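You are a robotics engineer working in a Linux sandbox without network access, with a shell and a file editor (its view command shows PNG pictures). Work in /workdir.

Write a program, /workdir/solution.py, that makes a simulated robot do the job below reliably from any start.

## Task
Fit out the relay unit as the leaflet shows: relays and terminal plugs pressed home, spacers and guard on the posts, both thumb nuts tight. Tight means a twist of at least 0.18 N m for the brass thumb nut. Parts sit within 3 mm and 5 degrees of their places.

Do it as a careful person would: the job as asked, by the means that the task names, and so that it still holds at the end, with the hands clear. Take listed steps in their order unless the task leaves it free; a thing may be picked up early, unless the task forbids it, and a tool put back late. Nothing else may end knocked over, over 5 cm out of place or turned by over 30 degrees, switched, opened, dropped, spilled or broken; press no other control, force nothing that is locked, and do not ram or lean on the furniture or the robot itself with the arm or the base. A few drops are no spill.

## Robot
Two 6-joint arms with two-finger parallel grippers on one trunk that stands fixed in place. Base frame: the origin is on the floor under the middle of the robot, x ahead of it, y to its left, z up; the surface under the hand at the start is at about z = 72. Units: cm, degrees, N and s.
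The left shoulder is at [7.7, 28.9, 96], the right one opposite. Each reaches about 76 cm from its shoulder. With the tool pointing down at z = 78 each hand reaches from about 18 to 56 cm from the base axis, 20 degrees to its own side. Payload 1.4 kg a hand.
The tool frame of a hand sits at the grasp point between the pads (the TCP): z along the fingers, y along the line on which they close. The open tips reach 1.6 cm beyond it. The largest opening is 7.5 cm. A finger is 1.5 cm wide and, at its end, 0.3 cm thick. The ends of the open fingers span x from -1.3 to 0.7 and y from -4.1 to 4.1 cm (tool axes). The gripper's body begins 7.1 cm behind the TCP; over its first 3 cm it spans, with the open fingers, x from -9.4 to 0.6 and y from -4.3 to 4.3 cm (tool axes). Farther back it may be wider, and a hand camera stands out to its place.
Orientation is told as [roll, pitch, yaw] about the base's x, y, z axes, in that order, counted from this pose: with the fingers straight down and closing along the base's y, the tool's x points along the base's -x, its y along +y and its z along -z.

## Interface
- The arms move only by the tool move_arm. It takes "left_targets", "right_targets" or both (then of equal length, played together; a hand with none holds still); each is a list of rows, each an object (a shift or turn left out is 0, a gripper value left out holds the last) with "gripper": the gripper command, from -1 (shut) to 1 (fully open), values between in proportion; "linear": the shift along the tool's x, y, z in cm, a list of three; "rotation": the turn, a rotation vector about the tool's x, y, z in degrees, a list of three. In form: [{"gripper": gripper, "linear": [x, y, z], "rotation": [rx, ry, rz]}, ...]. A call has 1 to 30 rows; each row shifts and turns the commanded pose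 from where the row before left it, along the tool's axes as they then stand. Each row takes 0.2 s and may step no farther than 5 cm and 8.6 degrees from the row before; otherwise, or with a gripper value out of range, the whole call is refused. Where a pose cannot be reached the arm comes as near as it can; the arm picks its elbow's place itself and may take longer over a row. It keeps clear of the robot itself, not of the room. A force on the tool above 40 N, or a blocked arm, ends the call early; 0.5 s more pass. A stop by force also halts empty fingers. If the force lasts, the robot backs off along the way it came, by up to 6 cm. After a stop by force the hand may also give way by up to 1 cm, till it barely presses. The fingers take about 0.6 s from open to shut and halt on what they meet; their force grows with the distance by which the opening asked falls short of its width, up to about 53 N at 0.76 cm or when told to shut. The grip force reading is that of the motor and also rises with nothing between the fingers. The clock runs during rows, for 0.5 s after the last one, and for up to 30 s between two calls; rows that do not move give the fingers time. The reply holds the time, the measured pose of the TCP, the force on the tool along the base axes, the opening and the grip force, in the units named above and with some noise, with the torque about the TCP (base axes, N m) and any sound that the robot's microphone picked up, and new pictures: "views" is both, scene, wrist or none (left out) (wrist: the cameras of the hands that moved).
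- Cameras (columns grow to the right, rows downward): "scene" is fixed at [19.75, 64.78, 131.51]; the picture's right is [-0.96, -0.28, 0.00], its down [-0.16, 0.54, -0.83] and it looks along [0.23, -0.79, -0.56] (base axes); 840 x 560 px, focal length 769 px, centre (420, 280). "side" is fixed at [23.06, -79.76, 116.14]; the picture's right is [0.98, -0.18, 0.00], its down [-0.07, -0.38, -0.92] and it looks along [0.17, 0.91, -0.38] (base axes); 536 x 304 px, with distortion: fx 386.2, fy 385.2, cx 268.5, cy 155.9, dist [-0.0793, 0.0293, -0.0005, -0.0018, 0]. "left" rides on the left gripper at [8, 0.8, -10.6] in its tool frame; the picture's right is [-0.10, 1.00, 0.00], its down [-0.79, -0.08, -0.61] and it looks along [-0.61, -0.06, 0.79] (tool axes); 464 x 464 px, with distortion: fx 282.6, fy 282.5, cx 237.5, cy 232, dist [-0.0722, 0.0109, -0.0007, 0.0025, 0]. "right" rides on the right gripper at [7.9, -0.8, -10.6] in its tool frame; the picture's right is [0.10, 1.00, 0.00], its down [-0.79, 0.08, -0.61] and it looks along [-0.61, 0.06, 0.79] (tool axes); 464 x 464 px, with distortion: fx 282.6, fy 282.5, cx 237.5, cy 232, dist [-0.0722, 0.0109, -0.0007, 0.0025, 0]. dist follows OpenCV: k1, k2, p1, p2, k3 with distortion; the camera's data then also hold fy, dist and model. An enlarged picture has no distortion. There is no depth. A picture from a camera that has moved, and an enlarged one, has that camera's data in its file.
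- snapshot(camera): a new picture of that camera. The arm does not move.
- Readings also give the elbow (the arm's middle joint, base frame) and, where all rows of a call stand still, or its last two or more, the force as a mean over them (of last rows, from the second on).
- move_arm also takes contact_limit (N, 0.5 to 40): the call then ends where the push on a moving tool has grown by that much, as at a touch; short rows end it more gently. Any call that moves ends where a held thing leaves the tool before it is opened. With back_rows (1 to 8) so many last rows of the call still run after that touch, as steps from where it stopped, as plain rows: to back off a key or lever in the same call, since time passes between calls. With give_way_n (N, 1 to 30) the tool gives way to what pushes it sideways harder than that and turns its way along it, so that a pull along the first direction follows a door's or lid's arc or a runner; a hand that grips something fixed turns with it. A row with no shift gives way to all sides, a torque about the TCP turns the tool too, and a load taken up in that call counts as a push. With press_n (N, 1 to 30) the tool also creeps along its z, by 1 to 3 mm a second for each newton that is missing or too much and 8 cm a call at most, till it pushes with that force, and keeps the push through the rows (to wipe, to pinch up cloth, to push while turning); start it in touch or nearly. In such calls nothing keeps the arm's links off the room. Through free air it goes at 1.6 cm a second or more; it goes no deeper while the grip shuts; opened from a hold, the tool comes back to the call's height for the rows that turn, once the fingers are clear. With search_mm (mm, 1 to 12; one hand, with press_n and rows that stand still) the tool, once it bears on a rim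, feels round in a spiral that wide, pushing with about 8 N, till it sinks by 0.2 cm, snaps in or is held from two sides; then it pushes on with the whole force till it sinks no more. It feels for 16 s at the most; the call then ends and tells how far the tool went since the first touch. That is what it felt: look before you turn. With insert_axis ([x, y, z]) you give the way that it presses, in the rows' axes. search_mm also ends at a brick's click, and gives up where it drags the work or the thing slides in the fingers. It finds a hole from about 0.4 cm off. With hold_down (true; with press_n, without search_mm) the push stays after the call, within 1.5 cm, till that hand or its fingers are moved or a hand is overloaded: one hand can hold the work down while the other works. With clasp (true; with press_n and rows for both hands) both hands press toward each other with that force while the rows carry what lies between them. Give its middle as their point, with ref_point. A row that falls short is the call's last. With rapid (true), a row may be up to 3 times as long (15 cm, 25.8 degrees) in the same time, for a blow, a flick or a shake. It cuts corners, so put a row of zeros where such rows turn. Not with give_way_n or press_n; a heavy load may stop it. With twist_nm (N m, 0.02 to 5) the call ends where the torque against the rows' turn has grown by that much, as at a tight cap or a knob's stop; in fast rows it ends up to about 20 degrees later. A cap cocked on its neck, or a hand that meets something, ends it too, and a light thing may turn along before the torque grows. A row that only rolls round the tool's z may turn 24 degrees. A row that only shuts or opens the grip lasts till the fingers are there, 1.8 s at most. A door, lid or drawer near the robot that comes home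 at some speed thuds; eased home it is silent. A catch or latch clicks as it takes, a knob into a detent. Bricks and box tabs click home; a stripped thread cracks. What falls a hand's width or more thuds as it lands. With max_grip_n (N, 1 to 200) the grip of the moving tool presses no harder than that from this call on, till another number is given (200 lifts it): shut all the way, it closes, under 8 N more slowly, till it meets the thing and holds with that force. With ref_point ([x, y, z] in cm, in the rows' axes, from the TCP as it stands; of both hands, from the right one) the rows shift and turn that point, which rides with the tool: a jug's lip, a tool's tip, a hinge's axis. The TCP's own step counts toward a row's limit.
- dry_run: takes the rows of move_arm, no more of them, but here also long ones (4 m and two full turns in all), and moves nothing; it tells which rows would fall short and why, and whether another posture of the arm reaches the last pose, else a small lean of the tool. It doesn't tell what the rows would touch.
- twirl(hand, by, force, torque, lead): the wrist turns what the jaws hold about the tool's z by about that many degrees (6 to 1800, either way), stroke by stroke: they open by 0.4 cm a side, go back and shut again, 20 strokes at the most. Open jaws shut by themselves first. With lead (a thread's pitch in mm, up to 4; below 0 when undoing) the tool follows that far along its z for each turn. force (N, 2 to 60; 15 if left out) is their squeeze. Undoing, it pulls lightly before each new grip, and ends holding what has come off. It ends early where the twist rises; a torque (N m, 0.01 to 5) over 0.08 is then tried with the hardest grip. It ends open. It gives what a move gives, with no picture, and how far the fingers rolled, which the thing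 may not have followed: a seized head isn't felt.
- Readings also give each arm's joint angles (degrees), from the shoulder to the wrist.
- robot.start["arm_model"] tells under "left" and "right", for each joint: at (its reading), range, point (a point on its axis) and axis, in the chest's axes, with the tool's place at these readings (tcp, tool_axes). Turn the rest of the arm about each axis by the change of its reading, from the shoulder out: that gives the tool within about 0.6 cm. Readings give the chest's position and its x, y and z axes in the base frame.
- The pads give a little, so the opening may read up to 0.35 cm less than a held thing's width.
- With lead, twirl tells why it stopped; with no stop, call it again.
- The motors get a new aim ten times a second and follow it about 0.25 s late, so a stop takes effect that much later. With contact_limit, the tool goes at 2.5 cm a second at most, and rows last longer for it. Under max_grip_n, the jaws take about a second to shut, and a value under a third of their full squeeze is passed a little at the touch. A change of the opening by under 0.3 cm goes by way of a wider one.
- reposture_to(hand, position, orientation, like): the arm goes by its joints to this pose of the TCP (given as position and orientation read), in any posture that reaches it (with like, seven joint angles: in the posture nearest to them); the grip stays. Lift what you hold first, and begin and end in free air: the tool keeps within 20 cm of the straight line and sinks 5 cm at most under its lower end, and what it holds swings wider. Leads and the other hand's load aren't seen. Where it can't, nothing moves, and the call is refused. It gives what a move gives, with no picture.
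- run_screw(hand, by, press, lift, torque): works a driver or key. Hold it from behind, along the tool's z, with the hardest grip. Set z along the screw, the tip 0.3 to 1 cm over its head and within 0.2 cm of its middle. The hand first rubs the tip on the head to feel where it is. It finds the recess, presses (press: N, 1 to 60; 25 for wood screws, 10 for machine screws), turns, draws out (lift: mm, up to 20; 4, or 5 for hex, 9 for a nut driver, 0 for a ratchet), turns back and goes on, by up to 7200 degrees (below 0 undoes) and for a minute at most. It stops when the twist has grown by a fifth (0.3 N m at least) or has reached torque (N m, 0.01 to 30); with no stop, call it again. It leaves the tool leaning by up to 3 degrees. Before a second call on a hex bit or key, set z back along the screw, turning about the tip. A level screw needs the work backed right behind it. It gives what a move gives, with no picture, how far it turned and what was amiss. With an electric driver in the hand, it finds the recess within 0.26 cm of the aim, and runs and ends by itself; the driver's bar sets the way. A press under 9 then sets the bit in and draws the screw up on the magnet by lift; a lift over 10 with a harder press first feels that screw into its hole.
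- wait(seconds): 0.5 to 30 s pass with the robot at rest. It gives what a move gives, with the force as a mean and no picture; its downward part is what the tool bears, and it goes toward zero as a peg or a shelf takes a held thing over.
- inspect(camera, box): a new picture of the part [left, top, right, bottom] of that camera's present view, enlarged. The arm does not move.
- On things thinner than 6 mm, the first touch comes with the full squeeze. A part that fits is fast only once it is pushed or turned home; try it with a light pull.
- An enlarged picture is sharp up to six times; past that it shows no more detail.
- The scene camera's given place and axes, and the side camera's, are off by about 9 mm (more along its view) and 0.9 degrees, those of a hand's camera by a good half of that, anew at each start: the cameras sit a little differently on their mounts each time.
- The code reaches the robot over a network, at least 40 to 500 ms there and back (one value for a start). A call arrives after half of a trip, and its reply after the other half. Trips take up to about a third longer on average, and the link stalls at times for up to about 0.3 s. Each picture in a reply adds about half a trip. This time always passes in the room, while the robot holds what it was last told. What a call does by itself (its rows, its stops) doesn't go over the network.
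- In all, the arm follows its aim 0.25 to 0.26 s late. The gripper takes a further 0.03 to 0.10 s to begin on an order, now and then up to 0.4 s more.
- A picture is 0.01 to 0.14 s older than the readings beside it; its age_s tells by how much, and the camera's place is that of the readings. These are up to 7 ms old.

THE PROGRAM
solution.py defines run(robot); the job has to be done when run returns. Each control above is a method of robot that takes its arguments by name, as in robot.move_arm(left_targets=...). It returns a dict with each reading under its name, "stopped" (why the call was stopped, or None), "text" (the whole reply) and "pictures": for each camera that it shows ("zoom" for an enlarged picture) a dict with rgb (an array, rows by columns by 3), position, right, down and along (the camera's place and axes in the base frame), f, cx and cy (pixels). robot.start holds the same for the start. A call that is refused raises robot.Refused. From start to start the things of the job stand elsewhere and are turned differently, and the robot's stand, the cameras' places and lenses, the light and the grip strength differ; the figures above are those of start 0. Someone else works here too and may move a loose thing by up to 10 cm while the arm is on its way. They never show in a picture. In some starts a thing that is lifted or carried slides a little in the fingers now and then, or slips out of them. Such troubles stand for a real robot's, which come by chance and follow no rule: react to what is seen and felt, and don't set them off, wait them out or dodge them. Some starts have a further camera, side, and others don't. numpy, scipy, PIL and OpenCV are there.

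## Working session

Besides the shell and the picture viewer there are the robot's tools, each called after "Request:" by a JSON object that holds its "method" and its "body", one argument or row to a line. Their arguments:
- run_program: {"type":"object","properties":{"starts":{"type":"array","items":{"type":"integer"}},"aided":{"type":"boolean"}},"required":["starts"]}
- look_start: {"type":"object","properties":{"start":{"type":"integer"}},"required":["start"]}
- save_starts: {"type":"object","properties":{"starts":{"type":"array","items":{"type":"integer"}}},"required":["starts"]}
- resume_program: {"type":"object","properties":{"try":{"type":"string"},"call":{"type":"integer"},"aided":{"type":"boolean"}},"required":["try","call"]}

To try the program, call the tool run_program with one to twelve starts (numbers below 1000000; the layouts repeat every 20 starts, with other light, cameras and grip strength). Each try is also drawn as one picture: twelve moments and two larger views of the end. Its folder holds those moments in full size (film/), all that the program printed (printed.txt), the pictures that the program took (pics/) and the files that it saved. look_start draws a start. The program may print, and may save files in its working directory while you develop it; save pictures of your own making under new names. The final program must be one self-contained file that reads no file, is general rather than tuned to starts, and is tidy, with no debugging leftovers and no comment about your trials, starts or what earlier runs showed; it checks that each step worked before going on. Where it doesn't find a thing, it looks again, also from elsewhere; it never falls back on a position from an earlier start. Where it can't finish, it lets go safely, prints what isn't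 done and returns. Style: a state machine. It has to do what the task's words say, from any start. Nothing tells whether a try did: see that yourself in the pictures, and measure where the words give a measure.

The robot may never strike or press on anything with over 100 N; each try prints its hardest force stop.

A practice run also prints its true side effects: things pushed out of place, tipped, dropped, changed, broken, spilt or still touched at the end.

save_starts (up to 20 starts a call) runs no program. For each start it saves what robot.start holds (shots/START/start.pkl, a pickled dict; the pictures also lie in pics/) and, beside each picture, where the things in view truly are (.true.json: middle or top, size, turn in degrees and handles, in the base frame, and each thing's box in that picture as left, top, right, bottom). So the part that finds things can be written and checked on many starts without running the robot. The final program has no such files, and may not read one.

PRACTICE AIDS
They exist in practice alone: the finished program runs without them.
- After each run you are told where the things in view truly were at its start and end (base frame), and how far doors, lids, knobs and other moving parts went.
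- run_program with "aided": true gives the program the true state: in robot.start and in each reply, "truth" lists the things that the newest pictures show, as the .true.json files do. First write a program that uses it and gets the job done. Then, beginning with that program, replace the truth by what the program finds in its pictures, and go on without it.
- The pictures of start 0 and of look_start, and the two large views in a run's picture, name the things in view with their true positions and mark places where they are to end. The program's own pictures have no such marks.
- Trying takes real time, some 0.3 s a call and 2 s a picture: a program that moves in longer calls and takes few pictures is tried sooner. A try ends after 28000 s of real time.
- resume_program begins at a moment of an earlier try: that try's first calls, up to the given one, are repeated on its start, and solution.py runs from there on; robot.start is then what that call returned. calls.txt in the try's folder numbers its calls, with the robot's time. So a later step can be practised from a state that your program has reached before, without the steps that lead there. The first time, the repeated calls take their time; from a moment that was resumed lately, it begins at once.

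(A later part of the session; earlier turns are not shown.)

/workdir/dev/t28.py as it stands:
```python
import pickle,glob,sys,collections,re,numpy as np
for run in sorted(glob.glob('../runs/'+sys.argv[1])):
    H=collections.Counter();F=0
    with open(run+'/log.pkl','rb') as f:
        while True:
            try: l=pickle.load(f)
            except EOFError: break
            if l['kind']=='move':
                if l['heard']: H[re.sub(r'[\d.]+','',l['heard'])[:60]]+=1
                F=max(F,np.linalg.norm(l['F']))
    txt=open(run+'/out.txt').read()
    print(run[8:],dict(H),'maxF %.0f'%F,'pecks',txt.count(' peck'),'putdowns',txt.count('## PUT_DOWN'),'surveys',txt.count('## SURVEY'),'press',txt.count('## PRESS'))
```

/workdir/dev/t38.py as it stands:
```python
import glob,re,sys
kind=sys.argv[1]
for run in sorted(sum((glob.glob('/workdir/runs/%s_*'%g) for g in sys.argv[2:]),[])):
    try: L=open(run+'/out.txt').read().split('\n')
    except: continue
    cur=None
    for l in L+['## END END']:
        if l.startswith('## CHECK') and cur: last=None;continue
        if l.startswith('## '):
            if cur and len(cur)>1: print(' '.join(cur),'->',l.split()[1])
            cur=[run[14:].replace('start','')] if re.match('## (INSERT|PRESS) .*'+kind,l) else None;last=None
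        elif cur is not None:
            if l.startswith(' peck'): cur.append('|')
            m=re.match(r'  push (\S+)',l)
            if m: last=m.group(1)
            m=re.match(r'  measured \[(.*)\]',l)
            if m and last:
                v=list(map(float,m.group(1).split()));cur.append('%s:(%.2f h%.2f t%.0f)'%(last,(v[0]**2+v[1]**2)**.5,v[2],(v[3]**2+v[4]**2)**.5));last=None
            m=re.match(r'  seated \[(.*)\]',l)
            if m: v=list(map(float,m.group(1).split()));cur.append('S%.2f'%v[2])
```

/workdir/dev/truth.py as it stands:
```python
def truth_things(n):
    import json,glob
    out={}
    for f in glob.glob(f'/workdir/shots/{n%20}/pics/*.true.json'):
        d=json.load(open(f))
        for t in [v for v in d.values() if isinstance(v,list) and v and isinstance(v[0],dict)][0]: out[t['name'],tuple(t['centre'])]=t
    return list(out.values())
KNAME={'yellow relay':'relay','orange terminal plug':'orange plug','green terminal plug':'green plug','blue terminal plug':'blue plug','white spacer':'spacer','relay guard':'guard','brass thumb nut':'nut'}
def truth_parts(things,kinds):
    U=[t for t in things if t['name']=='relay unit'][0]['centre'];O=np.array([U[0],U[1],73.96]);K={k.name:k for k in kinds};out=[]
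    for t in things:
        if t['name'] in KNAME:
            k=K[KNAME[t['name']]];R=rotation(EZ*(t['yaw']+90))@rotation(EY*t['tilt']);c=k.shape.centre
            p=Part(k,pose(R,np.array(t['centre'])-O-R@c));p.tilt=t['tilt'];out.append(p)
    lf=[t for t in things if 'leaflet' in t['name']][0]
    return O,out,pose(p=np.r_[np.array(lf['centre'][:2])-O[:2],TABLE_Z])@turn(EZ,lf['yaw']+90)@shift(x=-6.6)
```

```bash
cd /workdir; grep SETBACK runs/038_*/out.txt; cd dev; python3 t28.py '038*'; python3 t38.py spacer 038; grep -h '^mount\|^leaflet' ../runs/038_*/out.txt | cut -c1-70; grep -h '^  tighten' ../runs/038_*/out.txt | sed 's/angle.*//' | awk '{print $(NF-2),$(NF-1),$NF}' | tr '\n' ';'
```

```text
runs/038_start328/out.txt:SETBACK Setback('the guard has slid too far in the fingers')
runs/038_start328/out.txt:SETBACK Setback('the guard has slid too far in the fingers')
runs/038_start328/out.txt:SETBACK Setback('the hand was stopped with the nut')
runs/038_start348/out.txt:SETBACK Setback('the nut is not seen where it was')
runs/038_start349/out.txt:SETBACK Setback('the right arm was held up on its way')
runs/038_start352/out.txt:SETBACK Setback('the nut is not seen as it should sit in the fingers')
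runs/038_start352/out.txt:SETBACK Setback('the nut is not seen where it was')
038_start328 {'heard: snap': 6} maxF 16 pecks 19 putdowns 2 surveys 4 press 0
038_start342 {'heard: snap': 6} maxF 15 pecks 17 putdowns 1 surveys 1 press 0
038_start346 {'heard: snap': 6} maxF 17 pecks 12 putdowns 4 surveys 0 press 0
038_start347 {'heard: snap': 6} maxF 15 pecks 12 putdowns 4 surveys 0 press 0
038_start348 {'heard: snap': 6} maxF 17 pecks 11 putdowns 4 surveys 2 press 0
038_start349 {'heard: snap': 6} maxF 16 pecks 12 putdowns 3 surveys 2 press 0
038_start351 {'heard: snap': 6} maxF 15 pecks 18 putdowns 2 surveys 0 press 0
038_start352 {'heard: snap': 6} maxF 15 pecks 16 putdowns 1 surveys 1 press 0
038_start354 {'heard: snap': 6} maxF 16 pecks 14 putdowns 0 surveys 0 press 0
038_start355 {'heard: snap': 6} maxF 16 pecks 17 putdowns 3 surveys 0 press 0
038_start358 {'heard: snap': 6} maxF 15 pecks 12 putdowns 5 surveys 0 press 0
038_start359 {'heard: snap': 6} maxF 16 pecks 14 putdowns 1 surveys 0 press 0
038_328 | 5.55:(0.12 h5.82 t0) 4.30:(0.17 h5.15 t1) 0.30:(0.22 h5.13 t1) 0.30:(0.11 h4.41 t0) -0.30:(0.14 h0.16 t0) S-0.19 -> CHOOSE
038_328 | 5.55:(0.11 h5.70 t0) 4.30:(0.16 h4.50 t0) -0.30:(0.19 h-0.12 t0) S-0.16 -> CHOOSE
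038_342 | 5.55:(0.07 h5.78 t0) 4.30:(0.08 h5.11 t0) 0.30:(0.04 h4.11 t0) -0.30:(0.12 h-0.04 t1) S-0.18 -> CHOOSE
038_342 | 5.55:(0.03 h5.54 t0) 4.30:(0.10 h5.12 t0) 0.30:(0.05 h4.17 t0) -0.30:(0.09 h-0.14 t1) S-0.17 -> CHOOSE
038_346 | 5.55:(0.10 h5.84 t0) 4.30:(0.14 h4.53 t0) -0.30:(0.15 h0.14 t1) S-0.17 -> CHOOSE
038_346 | 5.55:(0.10 h5.56 t0) 4.30:(0.11 h4.42 t0) -0.30:(0.14 h-0.13 t0) S-0.15 -> CHOOSE
038_347 | 5.55:(0.09 h5.79 t0) 4.30:(0.11 h5.11 t1) 0.30:(0.05 h4.37 t1) -0.30:(0.10 h0.18 t1) S-0.19 -> CHOOSE
038_347 | 5.55:(0.04 h5.58 t0) 4.30:(0.04 h5.17 t0) 0.30:(0.05 h4.16 t0) -0.30:(0.10 h-0.10 t0) S-0.13 -> CHOOSE
038_348 | 5.55:(0.16 h5.63 t0) 4.30:(0.16 h4.61 t1) -0.30:(0.10 h0.61 t1) S-0.11 -> CHOOSE
038_348 | 5.55:(0.13 h5.97 t0) 4.30:(0.17 h4.96 t1) 0.30:(0.14 h4.11 t0) -0.30:(0.23 h0.02 t1) S-0.18 -> CHOOSE
038_349 | 5.55:(0.04 h5.45 t0) 4.30:(0.09 h4.11 t0) -0.30:(0.16 h-0.13 t1) S-0.15 -> CHOOSE
038_349 | 5.55:(0.04 h5.72 t0) 4.30:(0.07 h5.13 t1) 0.30:(0.06 h4.23 t0) -0.30:(0.11 h-0.12 t1) S-0.11 -> CHOOSE
038_351 | 5.55:(0.25 h6.33 t0) | 5.55:(0.09 h6.31 t0) | 5.55:(0.14 h5.66 t0) 4.30:(0.20 h5.12 t0) 0.30:(0.05 h4.39 t1) -0.30:(0.10 h-0.10 t1) S-0.05 -> CHOOSE
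038_351 | 5.55:(0.39 h6.26 t1) | 5.55:(0.05 h5.49 t0) 4.30:(0.04 h4.24 t0) -0.30:(0.04 h-0.23 t0) S-0.23 -> CHOOSE
038_352 | 5.55:(0.22 h6.32 t1) | 5.55:(0.02 h5.52 t0) 4.30:(0.05 h4.41 t0) -0.30:(0.11 h-0.14 t0) S-0.16 -> CHOOSE
038_352 | 5.55:(0.02 h5.57 t0) 4.30:(0.06 h5.11 t0) 0.30:(0.11 h4.27 t0) -0.30:(0.09 h-0.06 t1) S-0.05 -> CHOOSE
038_354 | 5.55:(0.01 h5.52 t0) 4.30:(0.06 h5.15 t1) 0.30:(0.06 h4.03 t0) -0.30:(0.09 h0.05 t1) S-0.06 -> CHOOSE
038_354 | 5.55:(0.11 h5.86 t0) 4.30:(0.11 h4.61 t0) -0.30:(0.17 h-0.14 t0) S-0.07 -> CHOOSE
038_355 | 5.55:(0.18 h6.27 t1) | 5.55:(0.13 h6.30 t1) | 5.55:(0.08 h5.80 t0) 4.30:(0.05 h4.47 t0) -0.30:(0.07 h-0.06 t0) S-0.07 -> CHOOSE
038_355 | 5.55:(0.01 h5.60 t0) 4.30:(0.05 h5.14 t0) 0.30:(0.05 h4.19 t0) -0.30:(0.09 h-0.13 t0) S-0.11 -> CHOOSE
038_358 | 5.55:(0.08 h5.48 t0) 4.30:(0.09 h5.11 t0) 0.30:(0.05 h3.95 t0) -0.30:(0.09 h-0.06 t1) S-0.07 -> CHOOSE
038_358 | 5.55:(0.10 h5.53 t0) 4.30:(0.13 h5.15 t0) 0.30:(0.13 h4.00 t0) -0.30:(0.09 h-0.07 t1) S-0.07 -> CHOOSE
038_359 | 5.55:(0.12 h5.54 t0) 4.30:(0.16 h5.14 t0) 0.30:(0.11 h4.08 t0) -0.30:(0.20 h-0.12 t0) S-0.15 -> CHOOSE
038_359 | 5.55:(0.06 h5.41 t0) 4.30:(0.13 h5.13 t0) 0.30:(0.17 h5.14 t1) 0.30:(0.07 h4.12 t0) -0.30:(0.08 h-0.11 t0) S-0.12 -> CHOOSE
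mount True [-0.26 0.80 2.06 0.42 -0.09 -0.11] x [-0.05 0.67 -0.14 -1.5
mount True [-0.08 0.27 1.07 0.73 0.03 0.13] x [-0.13 0.64 -0.09 -2.96 
leaflet [12.31 -13.83 -1.96 0.02 -0.05 0.45] sup 0.57 match 0.35
mount True [-0.14 0.51 0.27 -0.06 -0.30 -0.33] x [-0.09 0.72 0.02 1.46
mount True [0.35 -0.17 0.43 0.71 0.12 -0.39] x [-0.37 0.57 -0.08 -1.18
leaflet [11.60 0.53 -1.95 0.01 0.07 1.49] sup 0.77 match 0.57
mount True [0.26 0.19 1.09 0.46 0.18 0.13] x [-0.13 0.68 -0.05 -2.70 0
mount True [0.07 0.35 -1.01 0.43 0.15 0.25] x [0.22 0.59 0.21 0.73 -1.
leaflet [12.11 -5.02 -1.96 0.02 0.03 -0.19] sup 0.69 match 0.34
mount True [0.40 0.23 -0.13 -0.35 0.27 -0.06] x [-0.01 0.70 0.00 -0.38
mount True [-0.02 0.52 0.20 0.22 -0.18 -0.49] x [-0.19 0.65 0.07 -0.85
leaflet [11.50 -2.53 -1.96 0.02 0.01 0.07] sup 0.83 match 0.51
mount True [0.10 0.40 -0.20 0.33 -0.22 -0.41] x [-0.22 0.71 -0.01 -1.9
mount True [-0.34 0.24 0.14 0.47 -0.09 0.05] x [-0.12 0.68 -0.06 -2.78
leaflet [12.22 -2.71 -1.95 0.00 -0.05 0.32] sup 0.82 match 0.59
mount True [0.42 -0.06 0.10 0.40 0.05 -0.22] x [-0.01 0.73 -0.04 -0.52
mount True [0.25 0.17 1.14 0.13 -0.16 0.11] x [-0.16 0.72 -0.22 -2.26 
leaflet [11.09 -13.20 -1.96 0.02 -0.04 -0.69] sup 0.61 match 0.34
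mount True [-0.14 0.21 -1.30 0.07 -0.03 0.14] x [0.07 0.73 0.11 1.79 -
mount True [-0.43 0.01 -0.13 -0.04 -0.07 0.30] x [-0.10 0.65 0.20 2.62
leaflet [11.52 -2.49 -1.96 -0.02 -0.05 -0.00] sup 0.78 match 0.58
mount True [0.21 0.31 0.89 0.49 0.03 -0.08] x [-0.39 0.67 0.09 0.27 2.
mount True [-0.09 0.01 -0.41 0.56 -0.30 -0.48] x [-0.03 0.73 -0.03 0.2
leaflet [12.17 -5.48 -1.96 0.03 -0.06 -0.81] sup 0.77 match 0.53
mount True [0.01 -0.08 -0.37 0.56 0.24 0.79] x [-0.20 0.70 -0.01 0.60 
mount True [0.15 0.39 0.90 0.35 0.10 0.40] x [0.11 0.60 0.13 2.08 0.53
leaflet [10.56 -4.42 -1.95 0.01 -0.11 2.80] sup 0.81 match 0.58
mount True [0.14 0.00 -0.59 0.77 -0.02 -0.25] x [-0.04 0.70 0.11 1.78 
mount True [-0.12 -0.15 -0.09 0.17 -0.22 -0.30] x [-0.37 0.63 0.14 1.6
leaflet [8.32 -7.70 -1.95 0.02 -0.04 1.69] sup 0.79 match 0.42
mount True [-0.81 0.13 0.26 0.28 -0.37 0.01] x [-0.10 0.66 -0.05 -0.20
mount True [-0.66 -0.14 0.75 0.35 -0.25 -0.21] x [-0.25 0.67 0.01 1.23
leaflet [11.38 -3.48 -1.95 -0.01 -0.07 -2.54] sup 0.65 match 0.37
mount True [-0.15 0.37 0.63 0.26 -0.15 -0.10] x [-0.02 0.71 0.16 1.64 
mount True [-0.01 0.08 0.06 0.46 0.22 0.07] x [-0.29 0.67 0.17 -0.77 1
leaflet [10.40 0.63 -1.96 -0.02 -0.05 -0.40] sup 0.80 match 0.55
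0.19 0.37 0.57];0.28 0.42 0.42];0.30 0.34 0.53];0.40 0.36 0.59];0.36 0.41 0.60];0.16 0.20 0.12];0.13 0.48 0.59];0.41 0.34 0.33];0.30 0.35 0.51];0.36 0.40 0.52];0.36 0.43 0.67];0.35 0.37 0.46];0.36 0.34 0.43];0.33 0.33 0.43];0.37 0.39 0.58];0.29 0.38 0.43];0.34 0.37 0.37];0.30 0.33 0.45];0.34 0.50 0.32];0.27 0.48 0.39];0.31 0.38 0.40];0.32 0.45 0.33];[0.29 0.40 0.45];0.35 0.35 0.42];0.35 0.41 0.42];
```

```bash
cd /workdir; ls; wc -l src/*; cat src/g1_bench.py
```

```text
dev
pics
runs
shots
solution.py
src
start0
view
    94 src/a_geometry.py
   267 src/b_models.py
   295 src/c_vision.py
   162 src/d_kin.py
   144 src/e_arm.py
    91 src/f_space.py
   100 src/g0_kinds.py
   198 src/g1_bench.py
   207 src/g2_finder.py
   108 src/h_plan.py
   452 src/i_hands.py
   230 src/j_job.py
  2348 total


# ----------------------------------------------------------------- the bench

class Bench:
    """The arms and what is known of the things on the table."""

    POSTS = [circle(POST_X, y, POST_Z, 0.25, 8) for y in POST_YS]
    PEGS = [box_corners(0.7, 1.3, y - 0.3, y + 0.3, BOARD_Z, 1.5) for y in (11.45, 16.45)]
    GUARD_RESTS = [box_corners(-14.8, -7.8, y - 0.45, y + 0.45, BOARD_Z, 0.15) for y in (-13.5, -20.5)]

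    def __init__(self, robot):
        self.robot = robot
        self.arms = [Arm(robot, 'right'), Arm(robot, 'left')]
        self.kinds = list_kinds()
        self.fixture, self.unit, self.panel = unit_shape(board=True), unit_shape(), leaflet_shape()
        self.place, self.leaflet = np.eye(4), shift(7, -3, TABLE_Z)
        self.parts = []
        self.active, self.ready = None, False

    def space(self, without=None):
        solids = [box_corners(*BOARD, TABLE_Z, BOARD_Z)] + self.PEGS + self.GUARD_RESTS
        solids += [apply(self.place, corners) for corners in [corners for corners, _ in self.unit.solids] + self.POSTS]
        return Space(solids + [part.outline(0.5 * part.rough) for part in self.parts if part is not without], self.leaflet)

    def obstruct(self, view, without=None, unit_too=True):
        """Marks in a picture what the known things hide."""
        view.obstruct(self.panel, self.leaflet)
        if unit_too:
            view.obstruct(self.unit, self.place)
        for part in self.parts:
            if part is not without:
                view.obstruct(part.kind.shape, part.T)
        return view

    def mount(self, part, seat):
        """Notes that a part is fitted; one that has no play counts to the unit's shape from now on."""
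        part.seat, part.T = seat, self.place @ seat
        if part.kind.snug:
            self.unit = Shape().include(self.unit, np.eye(4)).include(part.kind.shape, seat, 0.5).finish()

    def move_unit(self, place):
        """Notes that the unit has slid on the board, with all that is fitted to it."""
        self.place = pose(p=place[:3, 3] * (1, 1, 0)) @ turn(EZ, rotation_vector(place)[2])
        for part in self.parts:
            if part.seat is not None:
                part.T = self.place @ part.seat

    # -- moving about

    def park(self, arm):
        rest = arm.kinematics.joints(tool_pose((27, 43 * arm.sign, 100), -arm.sign * 5))
        if abs(arm.q - rest).max() > 3:
            self.travel(arm, arm.calibration.tool(rest), arm.OPEN)
        if self.active is arm:
            self.active = None

    def back_off(self):
        """Loosens the working hand's grip and lifts it straight up."""
        arm = self.active
        if arm:
            arm.relax()
            arm.grip(arm.width + 0.9)
            poses = pose(p=np.outer(np.arange(0, 8, 0.5), EZ)) @ arm.tool
            merit = np.minimum(self.space().clearance(arm, poses, arm.OPEN), 2.5) + np.minimum(arm.reach(poses), 0)
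            arm.move(poses[merit.argmax()])

    def use(self, arm):
        """Only one arm is over the table at a time."""
        if self.active not in (arm, None):
            self.park(self.active)
        self.active = arm

    def travel(self, arm, goal, opening=None, load=None, space=None):
        """Takes the tool to a pose in free air, over everything on the way. A load is given as points in the tool frame.

        The fingers open as the move begins, or at its end where they have no room before.
        """
        space = space or self.space()
        if opening and space.clearance(arm, arm.tool, opening) < min(space.clearance(arm, arm.tool, arm.width) - 0.1, 0.3):
            say('opens late', space.clearance(arm, arm.tool, opening), space.clearance(arm, arm.tool, arm.width))
            self.travel(arm, goal, load=load, space=space)
            return arm.grip(opening)
        start, end = arm.goal, arm.calibration.joints(goal)
        best = None
        for stretch, lift in [(stretch, lift) for stretch in (0, 12, 24) for lift in (0, 3, 6, 10, 15, 22)]:
            detour = np.array([0, lift - stretch / 3, -stretch, lift + stretch * 2 / 3, 0, 0])
            raised = [np.clip(q + detour, arm.kinematics.low + 2, arm.kinematics.high - 2) for q in (start, end)]
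            stops = [start] + raised * int(detour.any()) + [end]
            path = np.concatenate([arm.joint_way(a, b, 1.0) for a, b in zip(stops, stops[1:])])
            tools = arm.calibration.tool(path)
            room = space.clearance(arm, tools, max(arm.width, opening or 0))
            if load is not None:
                room = np.minimum(room, space.distance(apply(tools, load)).min(-1))
            away = np.minimum(*(norm(tools[:, :3, 3] - T[:3, 3]) for T in (arm.tool, goal)))
            margin = (room - np.minimum(0.1 + 0.25 * away, 2.0)).min()
            if best is None or margin > best[0] + 0.05:
                best = margin, stops
            if margin > 0:
                break
        say('travel margin %.2f stops %d' % (best[0], len(best[1])))
        path = np.concatenate([arm.joint_way(a, b) for a, b in zip(best[1], best[1][1:])])
        path = np.r_[path[:-1], np.linspace(np.r_[[start], path][-2], end, 4)[1:]]
        if not arm.follow(path, opening, 0.8):
            raise Setback('the %s arm was held up on its way' % arm.side)

    def viewpoint(self, arm, point, distance, yaw=None, lean=0.0, space=None):
        """A reachable tool pose that has the point in the clear part of the picture, and how far it is off the wish."""
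        space = space or self.space()
        bearing = arm.bearing(point)
        wished = bearing / 2 if yaw is None else yaw
        yaws, leans, far = (a.ravel() for a in np.meshgrid(bearing + np.arange(-105, 106, 15.0), np.arange(-20, 46, 5.0),
                                                           distance * np.array([1, 0.85, 1.2])))
        tools = pose(rotation(np.outer(yaws, EZ)) @ rotation(np.outer(leans, -EY)) @ POINTING_DOWN)
        sight = apply(arm.calibration.mount, np.outer(far, unit((0, -0.27, 1))))
        tools[:, :3, 3] = point - (tools[:, :3, :3] @ sight[..., None])[..., 0]
        cost = abs((yaws - wished + 180) % 360 - 180) / 30 + abs(leans - lean) / 10 + abs(far / distance - 1) * 6
        order = np.argsort(cost)
        order = order[arm.reach(tools[order]) > 4][:150]
        if len(order):
            order = order[space.clearance(arm, tools[order], arm.OPEN, 3) > 1.8]
        return (tools[order[0]], cost[order[0]]) if len(order) else (None, np.inf)

    # -- finding the unit

    def sight_unit(self, arm, view, start=None):
        """Fits the unit in a picture and improves the arm's calibration with it."""
        twists = arm.calibration.doubt(arm.q)
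        if start is None:
            fit = refit(self.fixture, [view], np.eye(4), twists)
        else:
            fit = Fit(self.fixture, [view], start, np.eye(4), twists, (12, 8, 5, 3, 2.5))
        if fit.support < 0.45 or fit.match < 0.4 or fit.seen < 60:
            return None
        view.T = inverse(fit.T) @ view.T
        arm.calibration.add(arm.q, view.T, fit.information)
        return fit

    def search_unit(self, arm, view):
        """Finds the unit in a picture without knowing where it stands."""
        grid = pose(p=[(x, y, 0) for x in np.arange(-15, 16, 1.5) for y in np.arange(-18, 19, 1.5)])
        starts = grid[np.argsort(-colour_match(self.fixture, [view], grid, 500)[0])[:4]]
        twists = [spread(T, view.T[:3, 3], np.eye(3), (1.5, 1.5, 1.0), (2.5, 2.5, 3)) for T in starts]
        poses, merits = anneal(self.fixture, [view], starts, twists, 9, 90, 600)
        return self.sight_unit(arm, view, poses[merits.argmax()])

    def calibrate(self, arm):
        """Looks at the unit from above and from close by. Returns the pictures from above."""
        self.use(arm)
        for x, y, z, yaw in ((39, 10, 95, -15), (34, 0, 98, -20), (42, 20, 92, -45), (34, 20, 98, 0)):
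            lookout = arm.kinematics.joints(tool_pose((x, y * arm.sign, z), yaw * arm.sign))
            arm.follow(arm.joint_way(arm.goal, lookout), arm.OPEN)
            view = arm.look()
            if self.search_unit(arm, view):
                break
        else:
            raise Setback('the unit is not seen')
        views = [view]
        for x, y, distance, yaw, lean in ((-11, 6, 32, -20, -5), (-9, 17, 32, 0, -5), (3, 15, 30, -10, 5), (0, 0, 22, -60, 10),
                                          (0, 0, 19, 0, 30), (0, 0, 22, 30, 20)):
            tool, _ = self.viewpoint(arm, np.array([x, y * arm.sign, 0.0]), distance, yaw * arm.sign, lean)
            if tool is not None:
                self.travel(arm, tool)
                views.append(arm.look())
                self.sight_unit(arm, views[-1])
        if not arm.find_mount(views):
            raise Setback('the fingers are not seen')
        return views

    def find_unit(self, views):
        """Checks that the unit stands where it did, and looks for it all over the board where it does not."""
        def fit_at(T):
            fits = [refit(self.unit, [view], T, np.diag([0.5, 0.5, 0.2, 0.4, 0.4, 3]))
                    for view in views if view.shows(apply(inverse(view.T), T[:3, 3]), 60)[1]]
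            return max(fits, key=lambda fit: fit.support, default=None)

        fit = fit_at(self.place)
        if fit is None or fit.support < 0.5:
            grid = pose(p=[(x, y, 0) for x in np.arange(-14, 8, 1.5) for y in np.arange(-14, 15, 1.5)])
            grid = np.concatenate([grid @ turn(EZ, yaw) for yaw in range(-60, 61, 10)])
            fit = fit_at(grid[colour_match(self.unit, views, grid, 150)[0].argmax()])
        say('  find unit', fit and (untwist(fit.T), fit.support))
        if fit and fit.support > 0.5 and (np.array(gap(fit.T, self.place)) > (0.8, 2)).any():
            self.move_unit(fit.T)

    def find_leaflet(self, views):
        grid = pose(p=[(x, y, TABLE_Z) for x in np.arange(7, 15, 0.7) for y in np.arange(-12, 6, 0.7)])
        grid = np.concatenate([grid @ turn(EZ, yaw) for yaw in (-3, -1, 1, 3)])
        explained, covered, _ = colour_match(self.panel, views, grid)
        start = grid[(explained / (covered + 0.1 * covered.mean())).argmax()]
        twists = np.diag([0.6, 0.6, 0.02, 0.1, 0.3, 2.5])
        start = Fit(self.panel, views, start, start, twists, (9, 6, 4, 3)).T
        fits = [Fit(self.panel, views, T, T, twists, (6, 4, 3)) for T in start @ pose(p=np.outer(np.arange(-5, 5.1, 1.0), EY))]
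        fit = max(fits, key=lambda fit: fit.support + 0.5 * fit.match)
        if fit.support > 0.4:
            self.leaflet = fit.T
        say('leaflet', untwist(fit.T), 'sup %.2f match %.2f' % (fit.support, fit.match))
        return fit.support > 0.4
```

```bash
cd /workdir/dev; cat t27.py; cat rp.py; ls -d ../*/038* 2>/dev/null; ls ../tries 2>/dev/null | tail -15
```

```text
"offline: first listing from the calibration pictures"
from rp import *
import numpy as np,cv2
exec(open('truth.py').read())
class R:
    start=pickle.load(open('/workdir/shots/1/start.pkl','rb'))
def views_of(run):
    V=[];n=[l for l in open(run+'/out.txt')]
    last=max(int(l.split()[1]) for l in n[:[i for i,l in enumerate(n) if l.startswith('leaflet')][0]] if l.startswith('pic '))
    with open(f'{run}/log.pkl','rb') as f:
        while True:
            l=pickle.load(f)
            if l['kind']=='pic':
                if l['n']>last: break
                V.append(view_of(l))
            if l['kind']=='unit': V[-1].T=l['camera']
    return V
runs=[r for g in sys.argv[1].split(',') for r in sorted(glob.glob('../runs/'+g)) if os.path.exists(r+'/out.txt') and 'leaflet [' in open(r+'/out.txt').read()]
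for run in runs:
    n=int(re.search(r'start(\d+)',run).group(1));b=Bench(R());V=views_of(run)
    O,parts,L=truth_parts(truth_things(n),b.kinds);OUT.clear();t=time.process_time()
    b.find_leaflet(V);s='%s L%s %s cpu %.1f'%(run[8:],(untwist(b.leaflet)-untwist(L))[[0,1,5]],OUT[-1][-19:],time.process_time()-t)
    if len(sys.argv)>2:
        Finder(b).list_parts(V);left=list(b.parts);bad=[]
        for p in parts:
            c=[q for q in left if q.kind is p.kind]
            q=min(c,key=lambda q:norm(q.centre-p.centre),default=None)
            d=norm(q.centre-p.centre) if q else 99
            if d<5: left.remove(q)
            if d>0.9: bad.append('%s %s'%(p.kind.name,'MISSED' if d>5 else q.centre-p.centre))
        s+=' | off: '+', '.join(bad)+' | extra: '+', '.join('%s %s'%(q.kind.name,q.centre.round(0)) for q in left)+' cpu %.1f'%(time.process_time()-t)
    print(s,OUT[0] if os.environ.get("V") else "",flush=True)
"offline: restore checkpoints, serve logged pictures"
import sys,os,re,glob,pickle,time
G={'__name__':'sol'};os.makedirs('/tmp/rp',exist_ok=True);here=os.getcwd();src=open('core.py').read()+open('hook.py').read();os.chdir('/tmp/rp');exec(src,G);os.chdir(here)
globals().update({k:v for k,v in G.items() if not k.startswith('__')})
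OUT=[]
G['say']=lambda *a:OUT.append(' '.join(map(str,a)))
def load(run):
    out=[]
    with open(f'{run}/log.pkl','rb') as f:
        while True:
            try: out.append(pickle.load(f))
            except EOFError: return out
def view_of(l):
    v=View(dict(rgb=cv2.imdecode(l['png'],1),f=l['f'],cx=l['c'][0]+.5,cy=l['c'][1]+.5),l['T'],l['grey']);v.n=l['n'];v.obstruct(finger_shape(l['width']),l['tool']);return v
def serve(arm,P,ns):
    ns=list(ns);arm.q,arm.width=P[ns[0]]['q'],P[ns[0]]['width']
    arm.look=lambda *a:view_of(P[ns.pop(0)])
def job_of(run,n):
    job=pickle.load(open(f'{run}/cp{n}.pkl','rb'))[1][0];b=job.bench
    new={k.name:k for k in list_kinds()}
    for k in b.kinds: k.__dict__.update(new[k.name].__dict__)
    b.unit,b.panel,b.fixture=unit_shape(),leaflet_shape(),unit_shape(True)
    for p in b.parts:
        if p.seat is not None: b.mount(p,p.seat)
    return job
def sections(run):
    sec=[]
    for l in open(run+'/out.txt'):
        if l.startswith('## '): sec.append([l.strip(),None,[]])
        elif l.startswith('checkpoint'): sec[-1][1]=int(l.split()[1])
        else: sec[-1][2].append(l.rstrip())
    return sec
../runs/038_start328
../runs/038_start342
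../runs/038_start346
../runs/038_start347
../runs/038_start348
../runs/038_start349
../runs/038_start351
../runs/038_start352
../runs/038_start354
../runs/038_start355
../runs/038_start358
../runs/038_start359
```

```bash
cd /workdir/dev; time python3 t27.py '038*'; grep -n "def leaflet_shape" -A32 ../src/b_models.py; grep -n "leaflet" ../src/*.py
```

```text
038_start328 L[0.01 -11.13 0.45] sup 0.57 match 0.35 cpu 1.2 
038_start342 L[-0.10 -0.06 0.49] sup 0.77 match 0.57 cpu 1.2 
038_start346 L[-0.09 0.08 -0.19] sup 0.69 match 0.34 cpu 1.2 
038_start347 L[-0.10 -0.03 0.07] sup 0.83 match 0.51 cpu 1.2 
038_start348 L[-0.08 -0.01 0.32] sup 0.82 match 0.59 cpu 1.2 
038_start349 L[-0.21 -11.12 0.31] sup 0.61 match 0.34 cpu 1.1 
038_start351 L[-0.08 0.01 -0.00] sup 0.78 match 0.58 cpu 1.2 
038_start352 L[-0.03 0.01 0.19] sup 0.77 match 0.53 cpu 1.2 
038_start354 L[0.05 0.13 -0.20] sup 0.81 match 0.58 cpu 1.2 
038_start355 L[-0.08 0.13 -0.31] sup 0.79 match 0.42 cpu 1.2 
038_start358 L[-0.12 0.08 -0.54] sup 0.65 match 0.37 cpu 1.2 
038_start359 L[-0.10 0.03 -0.40] sup 0.80 match 0.55 cpu 1.2 
235:def leaflet_shape():
236-    """The leaflet's panel and the table round its foot, from the middle of its lower edge."""
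237-    s, half = Shape(0.7), LEAFLET_WIDTH / 2
238-    up = unit(LEAFLET_TOP)
239-    normal = np.cross(up, EY)
240-    s.face(np.array([-half * EY, half * EY, half * EY + up, up - half * EY]), normal, 'pale', 0.5)
241-    s.face(rectangle(-1, 0, -half, half, 0), EZ, 'table', 0.5)
242-    s.line(-half * EY, half * EY, normal, normal)
243-    for side in (-1, 1):
244-        end, inside = side * half * EY, side * (half - 1.5) * EY
245-        s.face(np.array([end, inside, inside + 4 * up, end + 4 * up]), normal, 'pale', 3.0, 4)
246-        s.face(rectangle(0, 4, side * half, side * (half + 1.5), 0), EZ, 'table', 3.0, 4)
247-        s.line(end, end + 20 * up, normal, normal)
248-    corners = np.array([edge + side * half * EY for edge in (0 * up, LEAFLET_TOP, 15 * EX) for side in (-1, 1)])
249-    s.solids.append((corners, face_planes(corners)))
250-    return s.finish()
251-
252-
253-def finger_shape(opening):
254-    """Both fingers in the tool frame, with the edges that the hand's camera sees against the background."""
255-    outline = np.array([(0.58, 2.154, -4.5), (0.561, 0.762, -1.1), (0.58, 0.274, 1.6), (0.58, 0, 1.6),
256-                        (-0.555, 0.009, 1.6), (-2.0, 0.022, 0), (-3.87, 0.153, -2)])
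257-    tip = np.r_[outline[1:6], [(0.58, 0, -1.1), (-0.555, 0.274, 1.6), (-2.0, 0.5, 0), (-3.0, 0, -1.1), (-3.0, 0.76, -1.1)]]
258-    root = np.r_[tip[tip[:, 2] == -1.1], rectangle(-6.5, 0.58, 0, 2.154, -4.5), rectangle(-9.4, 0.58, 0, 2.4, -5.8)]
259-    s = Shape(0.25)
260-    for side in (-1, 1):
261-        line, *solids = ((points + EY * opening / 2) * (1, side, 1) for points in (outline, tip, root))
262-        for a, b in zip(line, line[1:]):
263-            s.line(a, b, EX, EX)
264-        s.solids += [(corners, face_planes(corners)) for corners in solids]
265-    body = np.r_[rectangle(-9.4, 0.7, -6.2, 6.2, -5.8), rectangle(-9.4, 0.7, -6.2, 6.2, -10)]
266-    s.solids.append((body, face_planes(body)))
267-    return s.finish()
../src/b_models.py:235:def leaflet_shape():
../src/b_models.py:236:    """The leaflet's panel and the table round its foot, from the middle of its lower edge."""
../src/c_vision.py:96:    def discount_background(self, leaflet):
../src/c_vision.py:97:        """Takes no grey or white that is seen against the floor or the leaflet for a part."""
../src/c_vision.py:102:        M, normal = inverse(leaflet) @ self.T, np.cross(LEAFLET_TOP, EY)
../src/f_space.py:35:    """Distances to whatever stands on the table, and to the leaflet."""
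../src/f_space.py:41:    def __init__(self, solids, leaflet):
../src/f_space.py:42:        self.from_work = inverse(leaflet)
../src/f_space.py:70:    def from_leaflet(self, points):
../src/f_space.py:81:                          self.from_leaflet(points))
../src/f_space.py:91:                          self.from_leaflet(motor) - 4.2)
../src/g0_kinds.py:82:    """The kinds in the order in which the leaflet fits them."""
../src/g1_bench.py:16:        self.fixture, self.unit, self.panel = unit_shape(board=True), unit_shape(), leaflet_shape()
../src/g1_bench.py:17:        self.place, self.leaflet = np.eye(4), shift(7, -3, TABLE_Z)
../src/g1_bench.py:24:        return Space(solids + [part.outline(0.5 * part.rough) for part in self.parts if part is not without], self.leaflet)
../src/g1_bench.py:28:        view.obstruct(self.panel, self.leaflet)
../src/g1_bench.py:186:    def find_leaflet(self, views):
../src/g1_bench.py:196:            self.leaflet = fit.T
../src/g1_bench.py:197:        say('leaflet', untwist(fit.T), 'sup %.2f match %.2f' % (fit.support, fit.match))
../src/g2_finder.py:19:        x1 = min(x1, self.bench.leaflet[0, 3] + 9)
../src/g2_finder.py:71:            view.discount_background(bench.leaflet)
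../src/g2_finder.py:95:            view.obstruct(bench.panel, bench.leaflet)
../src/g2_finder.py:96:            view.discount_background(bench.leaflet)
../src/g2_finder.py:196:            views[-1].discount_background(bench.leaflet)
../src/j_job.py:75:        if not bench.find_leaflet(views):
../src/j_job.py:76:            raise Setback('the leaflet is not seen')
real	0m11.827s
user	0m17.257s
sys	0m0.491s
```

```bash
cd /workdir; cat src/j_job.py; cat src/f_space.py
```

```text
# ------------------------------------------------------------------- the job

State = enum.Enum('State', 'PREPARE SURVEY CHOOSE EXAMINE PICK MAKE_ROOM ROUTE PUT_DOWN INSERT PRESS CHECK SCREW '
                           'RECOVER FINISH DONE')


class Job:
    """The state machine. Each state is the method of its name, and returns the next state."""

    SURVEYS = 6
    SETBACKS = 12
    PICKS = 14

    def __init__(self, robot):
        self.bench = Bench(robot)
        self.finder = Finder(self.bench)
        self.part = self.planner = self.hold = self.target = self.seat = self.setback = None
        self.leads, self.in_the_way = [], False
        self.progress()

    def progress(self):
        """Each finished step gives the next one fresh patience."""
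        self.surveys = self.setbacks = self.picks = 0

    def run(self):
        state = State.PREPARE
        while state is not State.DONE:
            say('##', state.name, self.part and self.part.kind.name, 'clock %.0f' % max(arm.reply['clock'] for arm in self.bench.arms)) or mark(self, state)
            try:
                state = getattr(self, state.name.lower())()
            except (Setback, self.bench.robot.Refused, np.linalg.LinAlgError) as setback:
                say('SETBACK', repr(setback))
                self.setback, self.setbacks = setback, self.setbacks + 1
                if state is State.FINISH:
                    break
                state = State.RECOVER if self.setbacks < self.SETBACKS else State.FINISH
        self.report()

    def free_seats(self, kind):
        taken = [part.seat[:3, 3] for part in self.bench.parts if part.seat is not None and part.kind is kind]
        return [seat for seat in kind.seats if all(norm(seat[:3, 3] - place) > 1 for place in taken)]

    def next_kind(self):
        return next((kind for kind in self.bench.kinds if self.free_seats(kind)), None)

    def loose(self):
        return [part for part in self.bench.parts if part.seat is None]

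    def untightened(self):
        return [part for part in self.bench.parts if part.kind.name == 'nut' and part.seat is not None and not part.fast]

    def fitted(self):
        self.bench.mount(self.part, self.seat)
        self.progress()
        return State.CHOOSE

    def set_down(self):
        """Puts away a part that the hand still holds free of the unit. Tells whether there was one."""
        hold = self.hold
        if not (hold and hold.holding) or hold.engaged:
            return False
        hold.lift()
        hold.put_down(self.planner.parking(hold.arm, hold.grasp, hold.width))
        return True

    # -- states

    def prepare(self):
        bench, views = self.bench, []
        bench.park(bench.arms[1])
        for arm in bench.arms:
            views += bench.calibrate(arm)
        if not bench.find_leaflet(views):
            raise Setback('the leaflet is not seen')
        bench.ready = True
        self.finder.list_parts(views)
        return State.CHOOSE

    def survey(self):
        if self.surveys == self.SURVEYS:
            return State.FINISH
        views = self.finder.survey(self.surveys)
        self.surveys += 1
        self.bench.find_unit(views)
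        self.leads = self.finder.leads(self.next_kind(), views) if self.next_kind() else []
        self.finder.list_parts(views)
        return State.CHOOSE

    def choose(self):
        self.in_the_way, self.hold = False, None
        if self.untightened():
            self.part = self.untightened()[0]
            return State.SCREW
        kind = self.next_kind()
        if kind is None:
            return State.FINISH
        parts = [part for part in self.loose() if part.kind is kind]
        if not parts and self.leads:
            parts = [self.leads.pop(0)]
            self.bench.parts += parts
        if not parts:
            return State.SURVEY
        hand = (self.bench.active or self.bench.arms[0]).tool[:3, 3]
        self.part = min(parts, key=lambda part: norm(part.centre - hand) + 40 * part.troubles)
        return State.EXAMINE

    def examine(self):
        bench, part, kind = self.bench, self.part, self.part.kind
        if not self.finder.examine(part):
            bench.parts.remove(part)
            return State.CHOOSE if self.leads else State.SURVEY
        self.leads, self.seat = [], None
        for seat in self.free_seats(kind):
            offsets = inverse(bench.place @ seat) @ part.T @ kind.symmetries
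            offset = offsets[norm(rotation_vector(offsets)).argmin()]
            if norm(offset[:2, 3]) < 0.45 and abs(offset[2, 3]) < kind.entry + 0.2 and norm(rotation_vector(offset)) < 12:
                self.seat, part.T = seat, bench.place @ seat @ offset
                if Handling(bench, bench.active, part).seated(seat, offset[2, 3], True):
                    return self.fitted()
        part.fast = False
        return State.PICK

    def pick(self):
        bench, part = self.bench, self.part
        self.picks += 1
        if self.picks > self.PICKS:
            return State.FINISH
        self.planner = Planner(bench, part, [bench.place @ seat for seat in self.free_seats(part.kind)], self.in_the_way)
        choice = self.planner.first_grasp()
        if choice is None:
            return State.MAKE_ROOM
        say('  plan', choice[0].side, 'width %.1f' % choice[2], 'tool', rotation_vector(part.T @ choice[1] @ pose(POINTING_DOWN)), 'at', part.centre)
        self.hold = Hold(bench, choice[0], part, *choice[1:])
        self.hold.take(self.planner.gap)
        return State.ROUTE if self.seat is None else State.PRESS

    def make_room(self):
        """No grasp is clear: looks at the nearest neighbour, and if that does not help, moves it."""
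        part = self.part
        part.troubles += 1
        near = [other for other in self.loose() if other is not part
                and norm(other.centre - part.centre) < 4 + other.kind.shape.radius + part.kind.shape.radius]
        if not near or self.in_the_way:
            return State.CHOOSE
        rough = [other for other in near if other.rough]
        for other in rough:
            if not self.finder.examine(other):
                self.bench.parts.remove(other)
        if not rough:
            self.part = min(near, key=lambda other: norm(other.centre - part.centre) + 3 * other.troubles)
            self.in_the_way, self.seat = True, None
        return State.PICK

    def route(self):
        hold = self.hold
        hold.lift()
        hold.look_in_hand()
        self.target, symmetry = self.planner.destination(hold.arm, hold.grasp, hold.width)
        if symmetry is not None:
            hold.grasp, hold.expected = symmetry @ hold.grasp, symmetry @ hold.expected
        say('  route', symmetry is not None, untwist(self.target), 'tool', rotation_vector(self.target @ hold.grasp @ pose(POINTING_DOWN)))
        return State.PUT_DOWN if symmetry is None else State.INSERT

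    def put_down(self):
        self.hold.put_down(self.target)
        self.hold = None
        return State.CHOOSE if self.in_the_way else State.EXAMINE

    def insert(self):
        self.seat = inverse(self.bench.place) @ self.target
        self.hold.insert(self.seat)
        return State.CHECK

    def press(self):
        """The part stood on its seat without being all the way down."""
        hold = self.hold
        hold.engaged = True
        height = hold.measure(self.seat)[1]
        if not self.part.kind.snaps:
            hold.slide_down(self.seat)
        elif not hold.press_home(self.seat, height):
            return State.ROUTE
        return State.CHECK

    def check(self):
        self.hold.release()
        return self.fitted() if self.hold.seated(self.seat, self.part.kind.stop) else State.EXAMINE

    def screw(self):
        Screwing(self.bench, self.part).screw()
        self.part.fast = True
        self.progress()
        return State.CHOOSE

    def recover(self):
        """Gets the hand clear, sets down what it holds, and looks again."""
        bench, hold = self.bench, self.hold
        if not bench.ready:
            return State.PREPARE
        if self.part:
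            self.part.troubles += 1
        dropped = hold and hold.shut and not hold.holding
        if not self.set_down():
            bench.back_off()
        if dropped:
            bench.parts.remove(self.part)
        self.hold = None
        lost = dropped or getattr(self.setback, 'survey', False) or self.setbacks % 3 == 0
        return State.SURVEY if lost else State.CHOOSE

    def finish(self):
        try:
            self.set_down()
        except Setback:
            self.hold.release()
        self.bench.back_off()
        for arm in self.bench.arms:
            self.bench.park(arm)
        return State.DONE

    def report(self):
        missing = ['a seat without its ' + kind.name for kind in self.bench.kinds for _ in self.free_seats(kind)]
        missing += ['a nut that is not tight' for _ in self.untightened()]
        print('Not done: ' + ', '.join(missing) if missing else 'The relay unit is fitted out.')


def run(robot):
    Job(robot).run()


# ---------------------------------------------------------------- free space

def hand_balls():
    """Balls that fill the hand, as centres in the tool frame, radii, and the side each moves to as it opens."""
    levels = np.array([1.55, 1.15, 0.7, 0.2, -0.4, -1.1, -2.0, -3.0, -4.1, -5.2, -6.5])
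    backs = np.interp(-levels, (-1.6, 3.5, 4.6, 5.2), (-0.55, -5.3, -7.0, -9.5))
    outers = np.interp(-levels, (-1.6, 1.1, 4.5, 5.3), (0.27, 0.76, 2.15, 2.4))
    balls = []
    for z, back, outer in zip(levels, backs, outers):
        spacing = np.interp(-z, (-1.6, 1.0, 5.0), (0.4, 0.6, 1.3))
        for x in np.linspace(back, 0.58, int((0.58 - back) / spacing) + 2):
            for y in np.linspace(0, outer, int(outer / spacing + 1.4)) if z < 0.5 else (outer - 0.05,):
                balls += [(x, side * y, z, np.interp(-z, (-1.0, 2.0, 5.0), (0.03, 0.15, 0.45)), side) for side in (-1, 1)]
    balls += [(x, y, -7.3, 1.0, 0) for x in np.linspace(-9, 0, 6) for y in np.linspace(-4, 4, 6)]
    balls += [(x, y, -12.4, 1.6 if x > 7 else 0.8, 0) for x in (2, 4, 6, 8.2) for y in (-1.2, 1.2)]
    balls += [(x, y, z, 1.0, 0) for x, y, _ in circle(-4.4, 0, 0, 3, 8) for z in (-11, -15)]
    balls = np.array(balls)
    return balls[:, :3], balls[:, 3], balls[:, 4]


HAND_CENTRES, HAND_RADII, HAND_SIDES = hand_balls()


def hand_points(opening):
    return HAND_CENTRES + np.outer(HAND_SIDES, EY) * opening / 2


def box_corners(x0, x1, y0, y1, z0, z1):
    return np.r_[rectangle(x0, x1, y0, y1, z0), rectangle(x0, x1, y0, y1, z1)]


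class Space:
    """Distances to whatever stands on the table, and to the leaflet."""

    CELL = 0.15
    LOW = np.array([-27.0, -39.0, TABLE_Z])
    SIZE = np.array([320, 480, 84])

    def __init__(self, solids, leaflet):
        self.from_work = inverse(leaflet)
        levels = np.zeros(self.SIZE[:2], np.uint8)
        for corners in sorted(solids, key=lambda corners: corners[:, 2].max()):
            cells = (corners - self.LOW) / self.CELL
            outline = cv2.convexHull(np.round(cells[:, 1::-1] * 16).astype(np.int32))
            cv2.fillConvexPoly(levels, outline, round(max(cells[:, 2].max(), 0)), shift=4)
        self.heights = levels * self.CELL + TABLE_Z
        self.squares = np.full(np.roll(self.SIZE, 1), 255, np.uint8)
        done = 0
        for top in np.unique(levels):
            flat = cv2.distanceTransform((levels < top).astype(np.uint8), cv2.DIST_L2, 5)
            flat = np.minimum(np.maximum(flat - 0.3, 0) ** 2, 255).astype(np.uint8)
            for z in range(done, min(int(top) + 16, self.SIZE[2])):
                cv2.min(self.squares[z], cv2.add(flat, max(z - int(top), 0) ** 2), self.squares[z])
            done = int(top) + 1

    def cells(self, points):
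        return np.moveaxis(np.clip((points - self.LOW) / self.CELL + 0.5, 0, self.SIZE - 1).astype(int), -1, 0)

    def ground(self, points):
        x, y, _ = self.cells(points)
        return self.heights[x, y]

    def floor_room(self, points):
        """The level distance to the nearest thing that stands higher than the board."""
        x, y, _ = self.cells(points)
        return cv2.distanceTransform((self.heights < BOARD_Z + 0.25).astype(np.uint8), cv2.DIST_L2, 5)[x, y] * self.CELL

    def from_leaflet(self, points):
        x, y, z = np.moveaxis(apply(self.from_work, points), -1, 0)
        run, _, rise = unit(LEAFLET_TOP)
        return np.maximum(np.maximum(run * z - rise * x, abs(y) - LEAFLET_WIDTH / 2), z - LEAFLET_TOP[2]) - 0.4

    def distance(self, points):
        """The distance to the nearest thing; inside one, the depth under its top, as a negative number."""
        x, y, z = self.cells(points)
        squares = self.squares[z, x, y]
        outside = np.where(squares == 255, 9, np.sqrt(squares.astype(np.float32)) * self.CELL)
        return np.minimum(np.where(squares == 0, np.minimum(points[..., 2] - self.heights[x, y], 0), outside),
                          self.from_leaflet(points))

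    def clearance(self, arm, tools, opening, every=1):
        """The least gap between the hand and anything else, for each tool pose."""
        balls = hand_points(opening)[::every]
        read, joints, axes = arm.kinematics.chain(arm.calibration.joints(tools))
        x, y, z = np.moveaxis(apply(read, balls), -1, 0)
        trunk = np.maximum(x - np.interp(z, (88, 92), (17.2, 15.9)), abs(y) - 42)
        motor = apply(arm.calibration.frame(arm.calibration.x), joints[..., 4, :] + 7 * axes[..., 4, :])
        return np.minimum((np.minimum(self.distance(apply(tools, balls)), trunk) - HAND_RADII[::every]).min(-1),
                          self.from_leaflet(motor) - 4.2)
```

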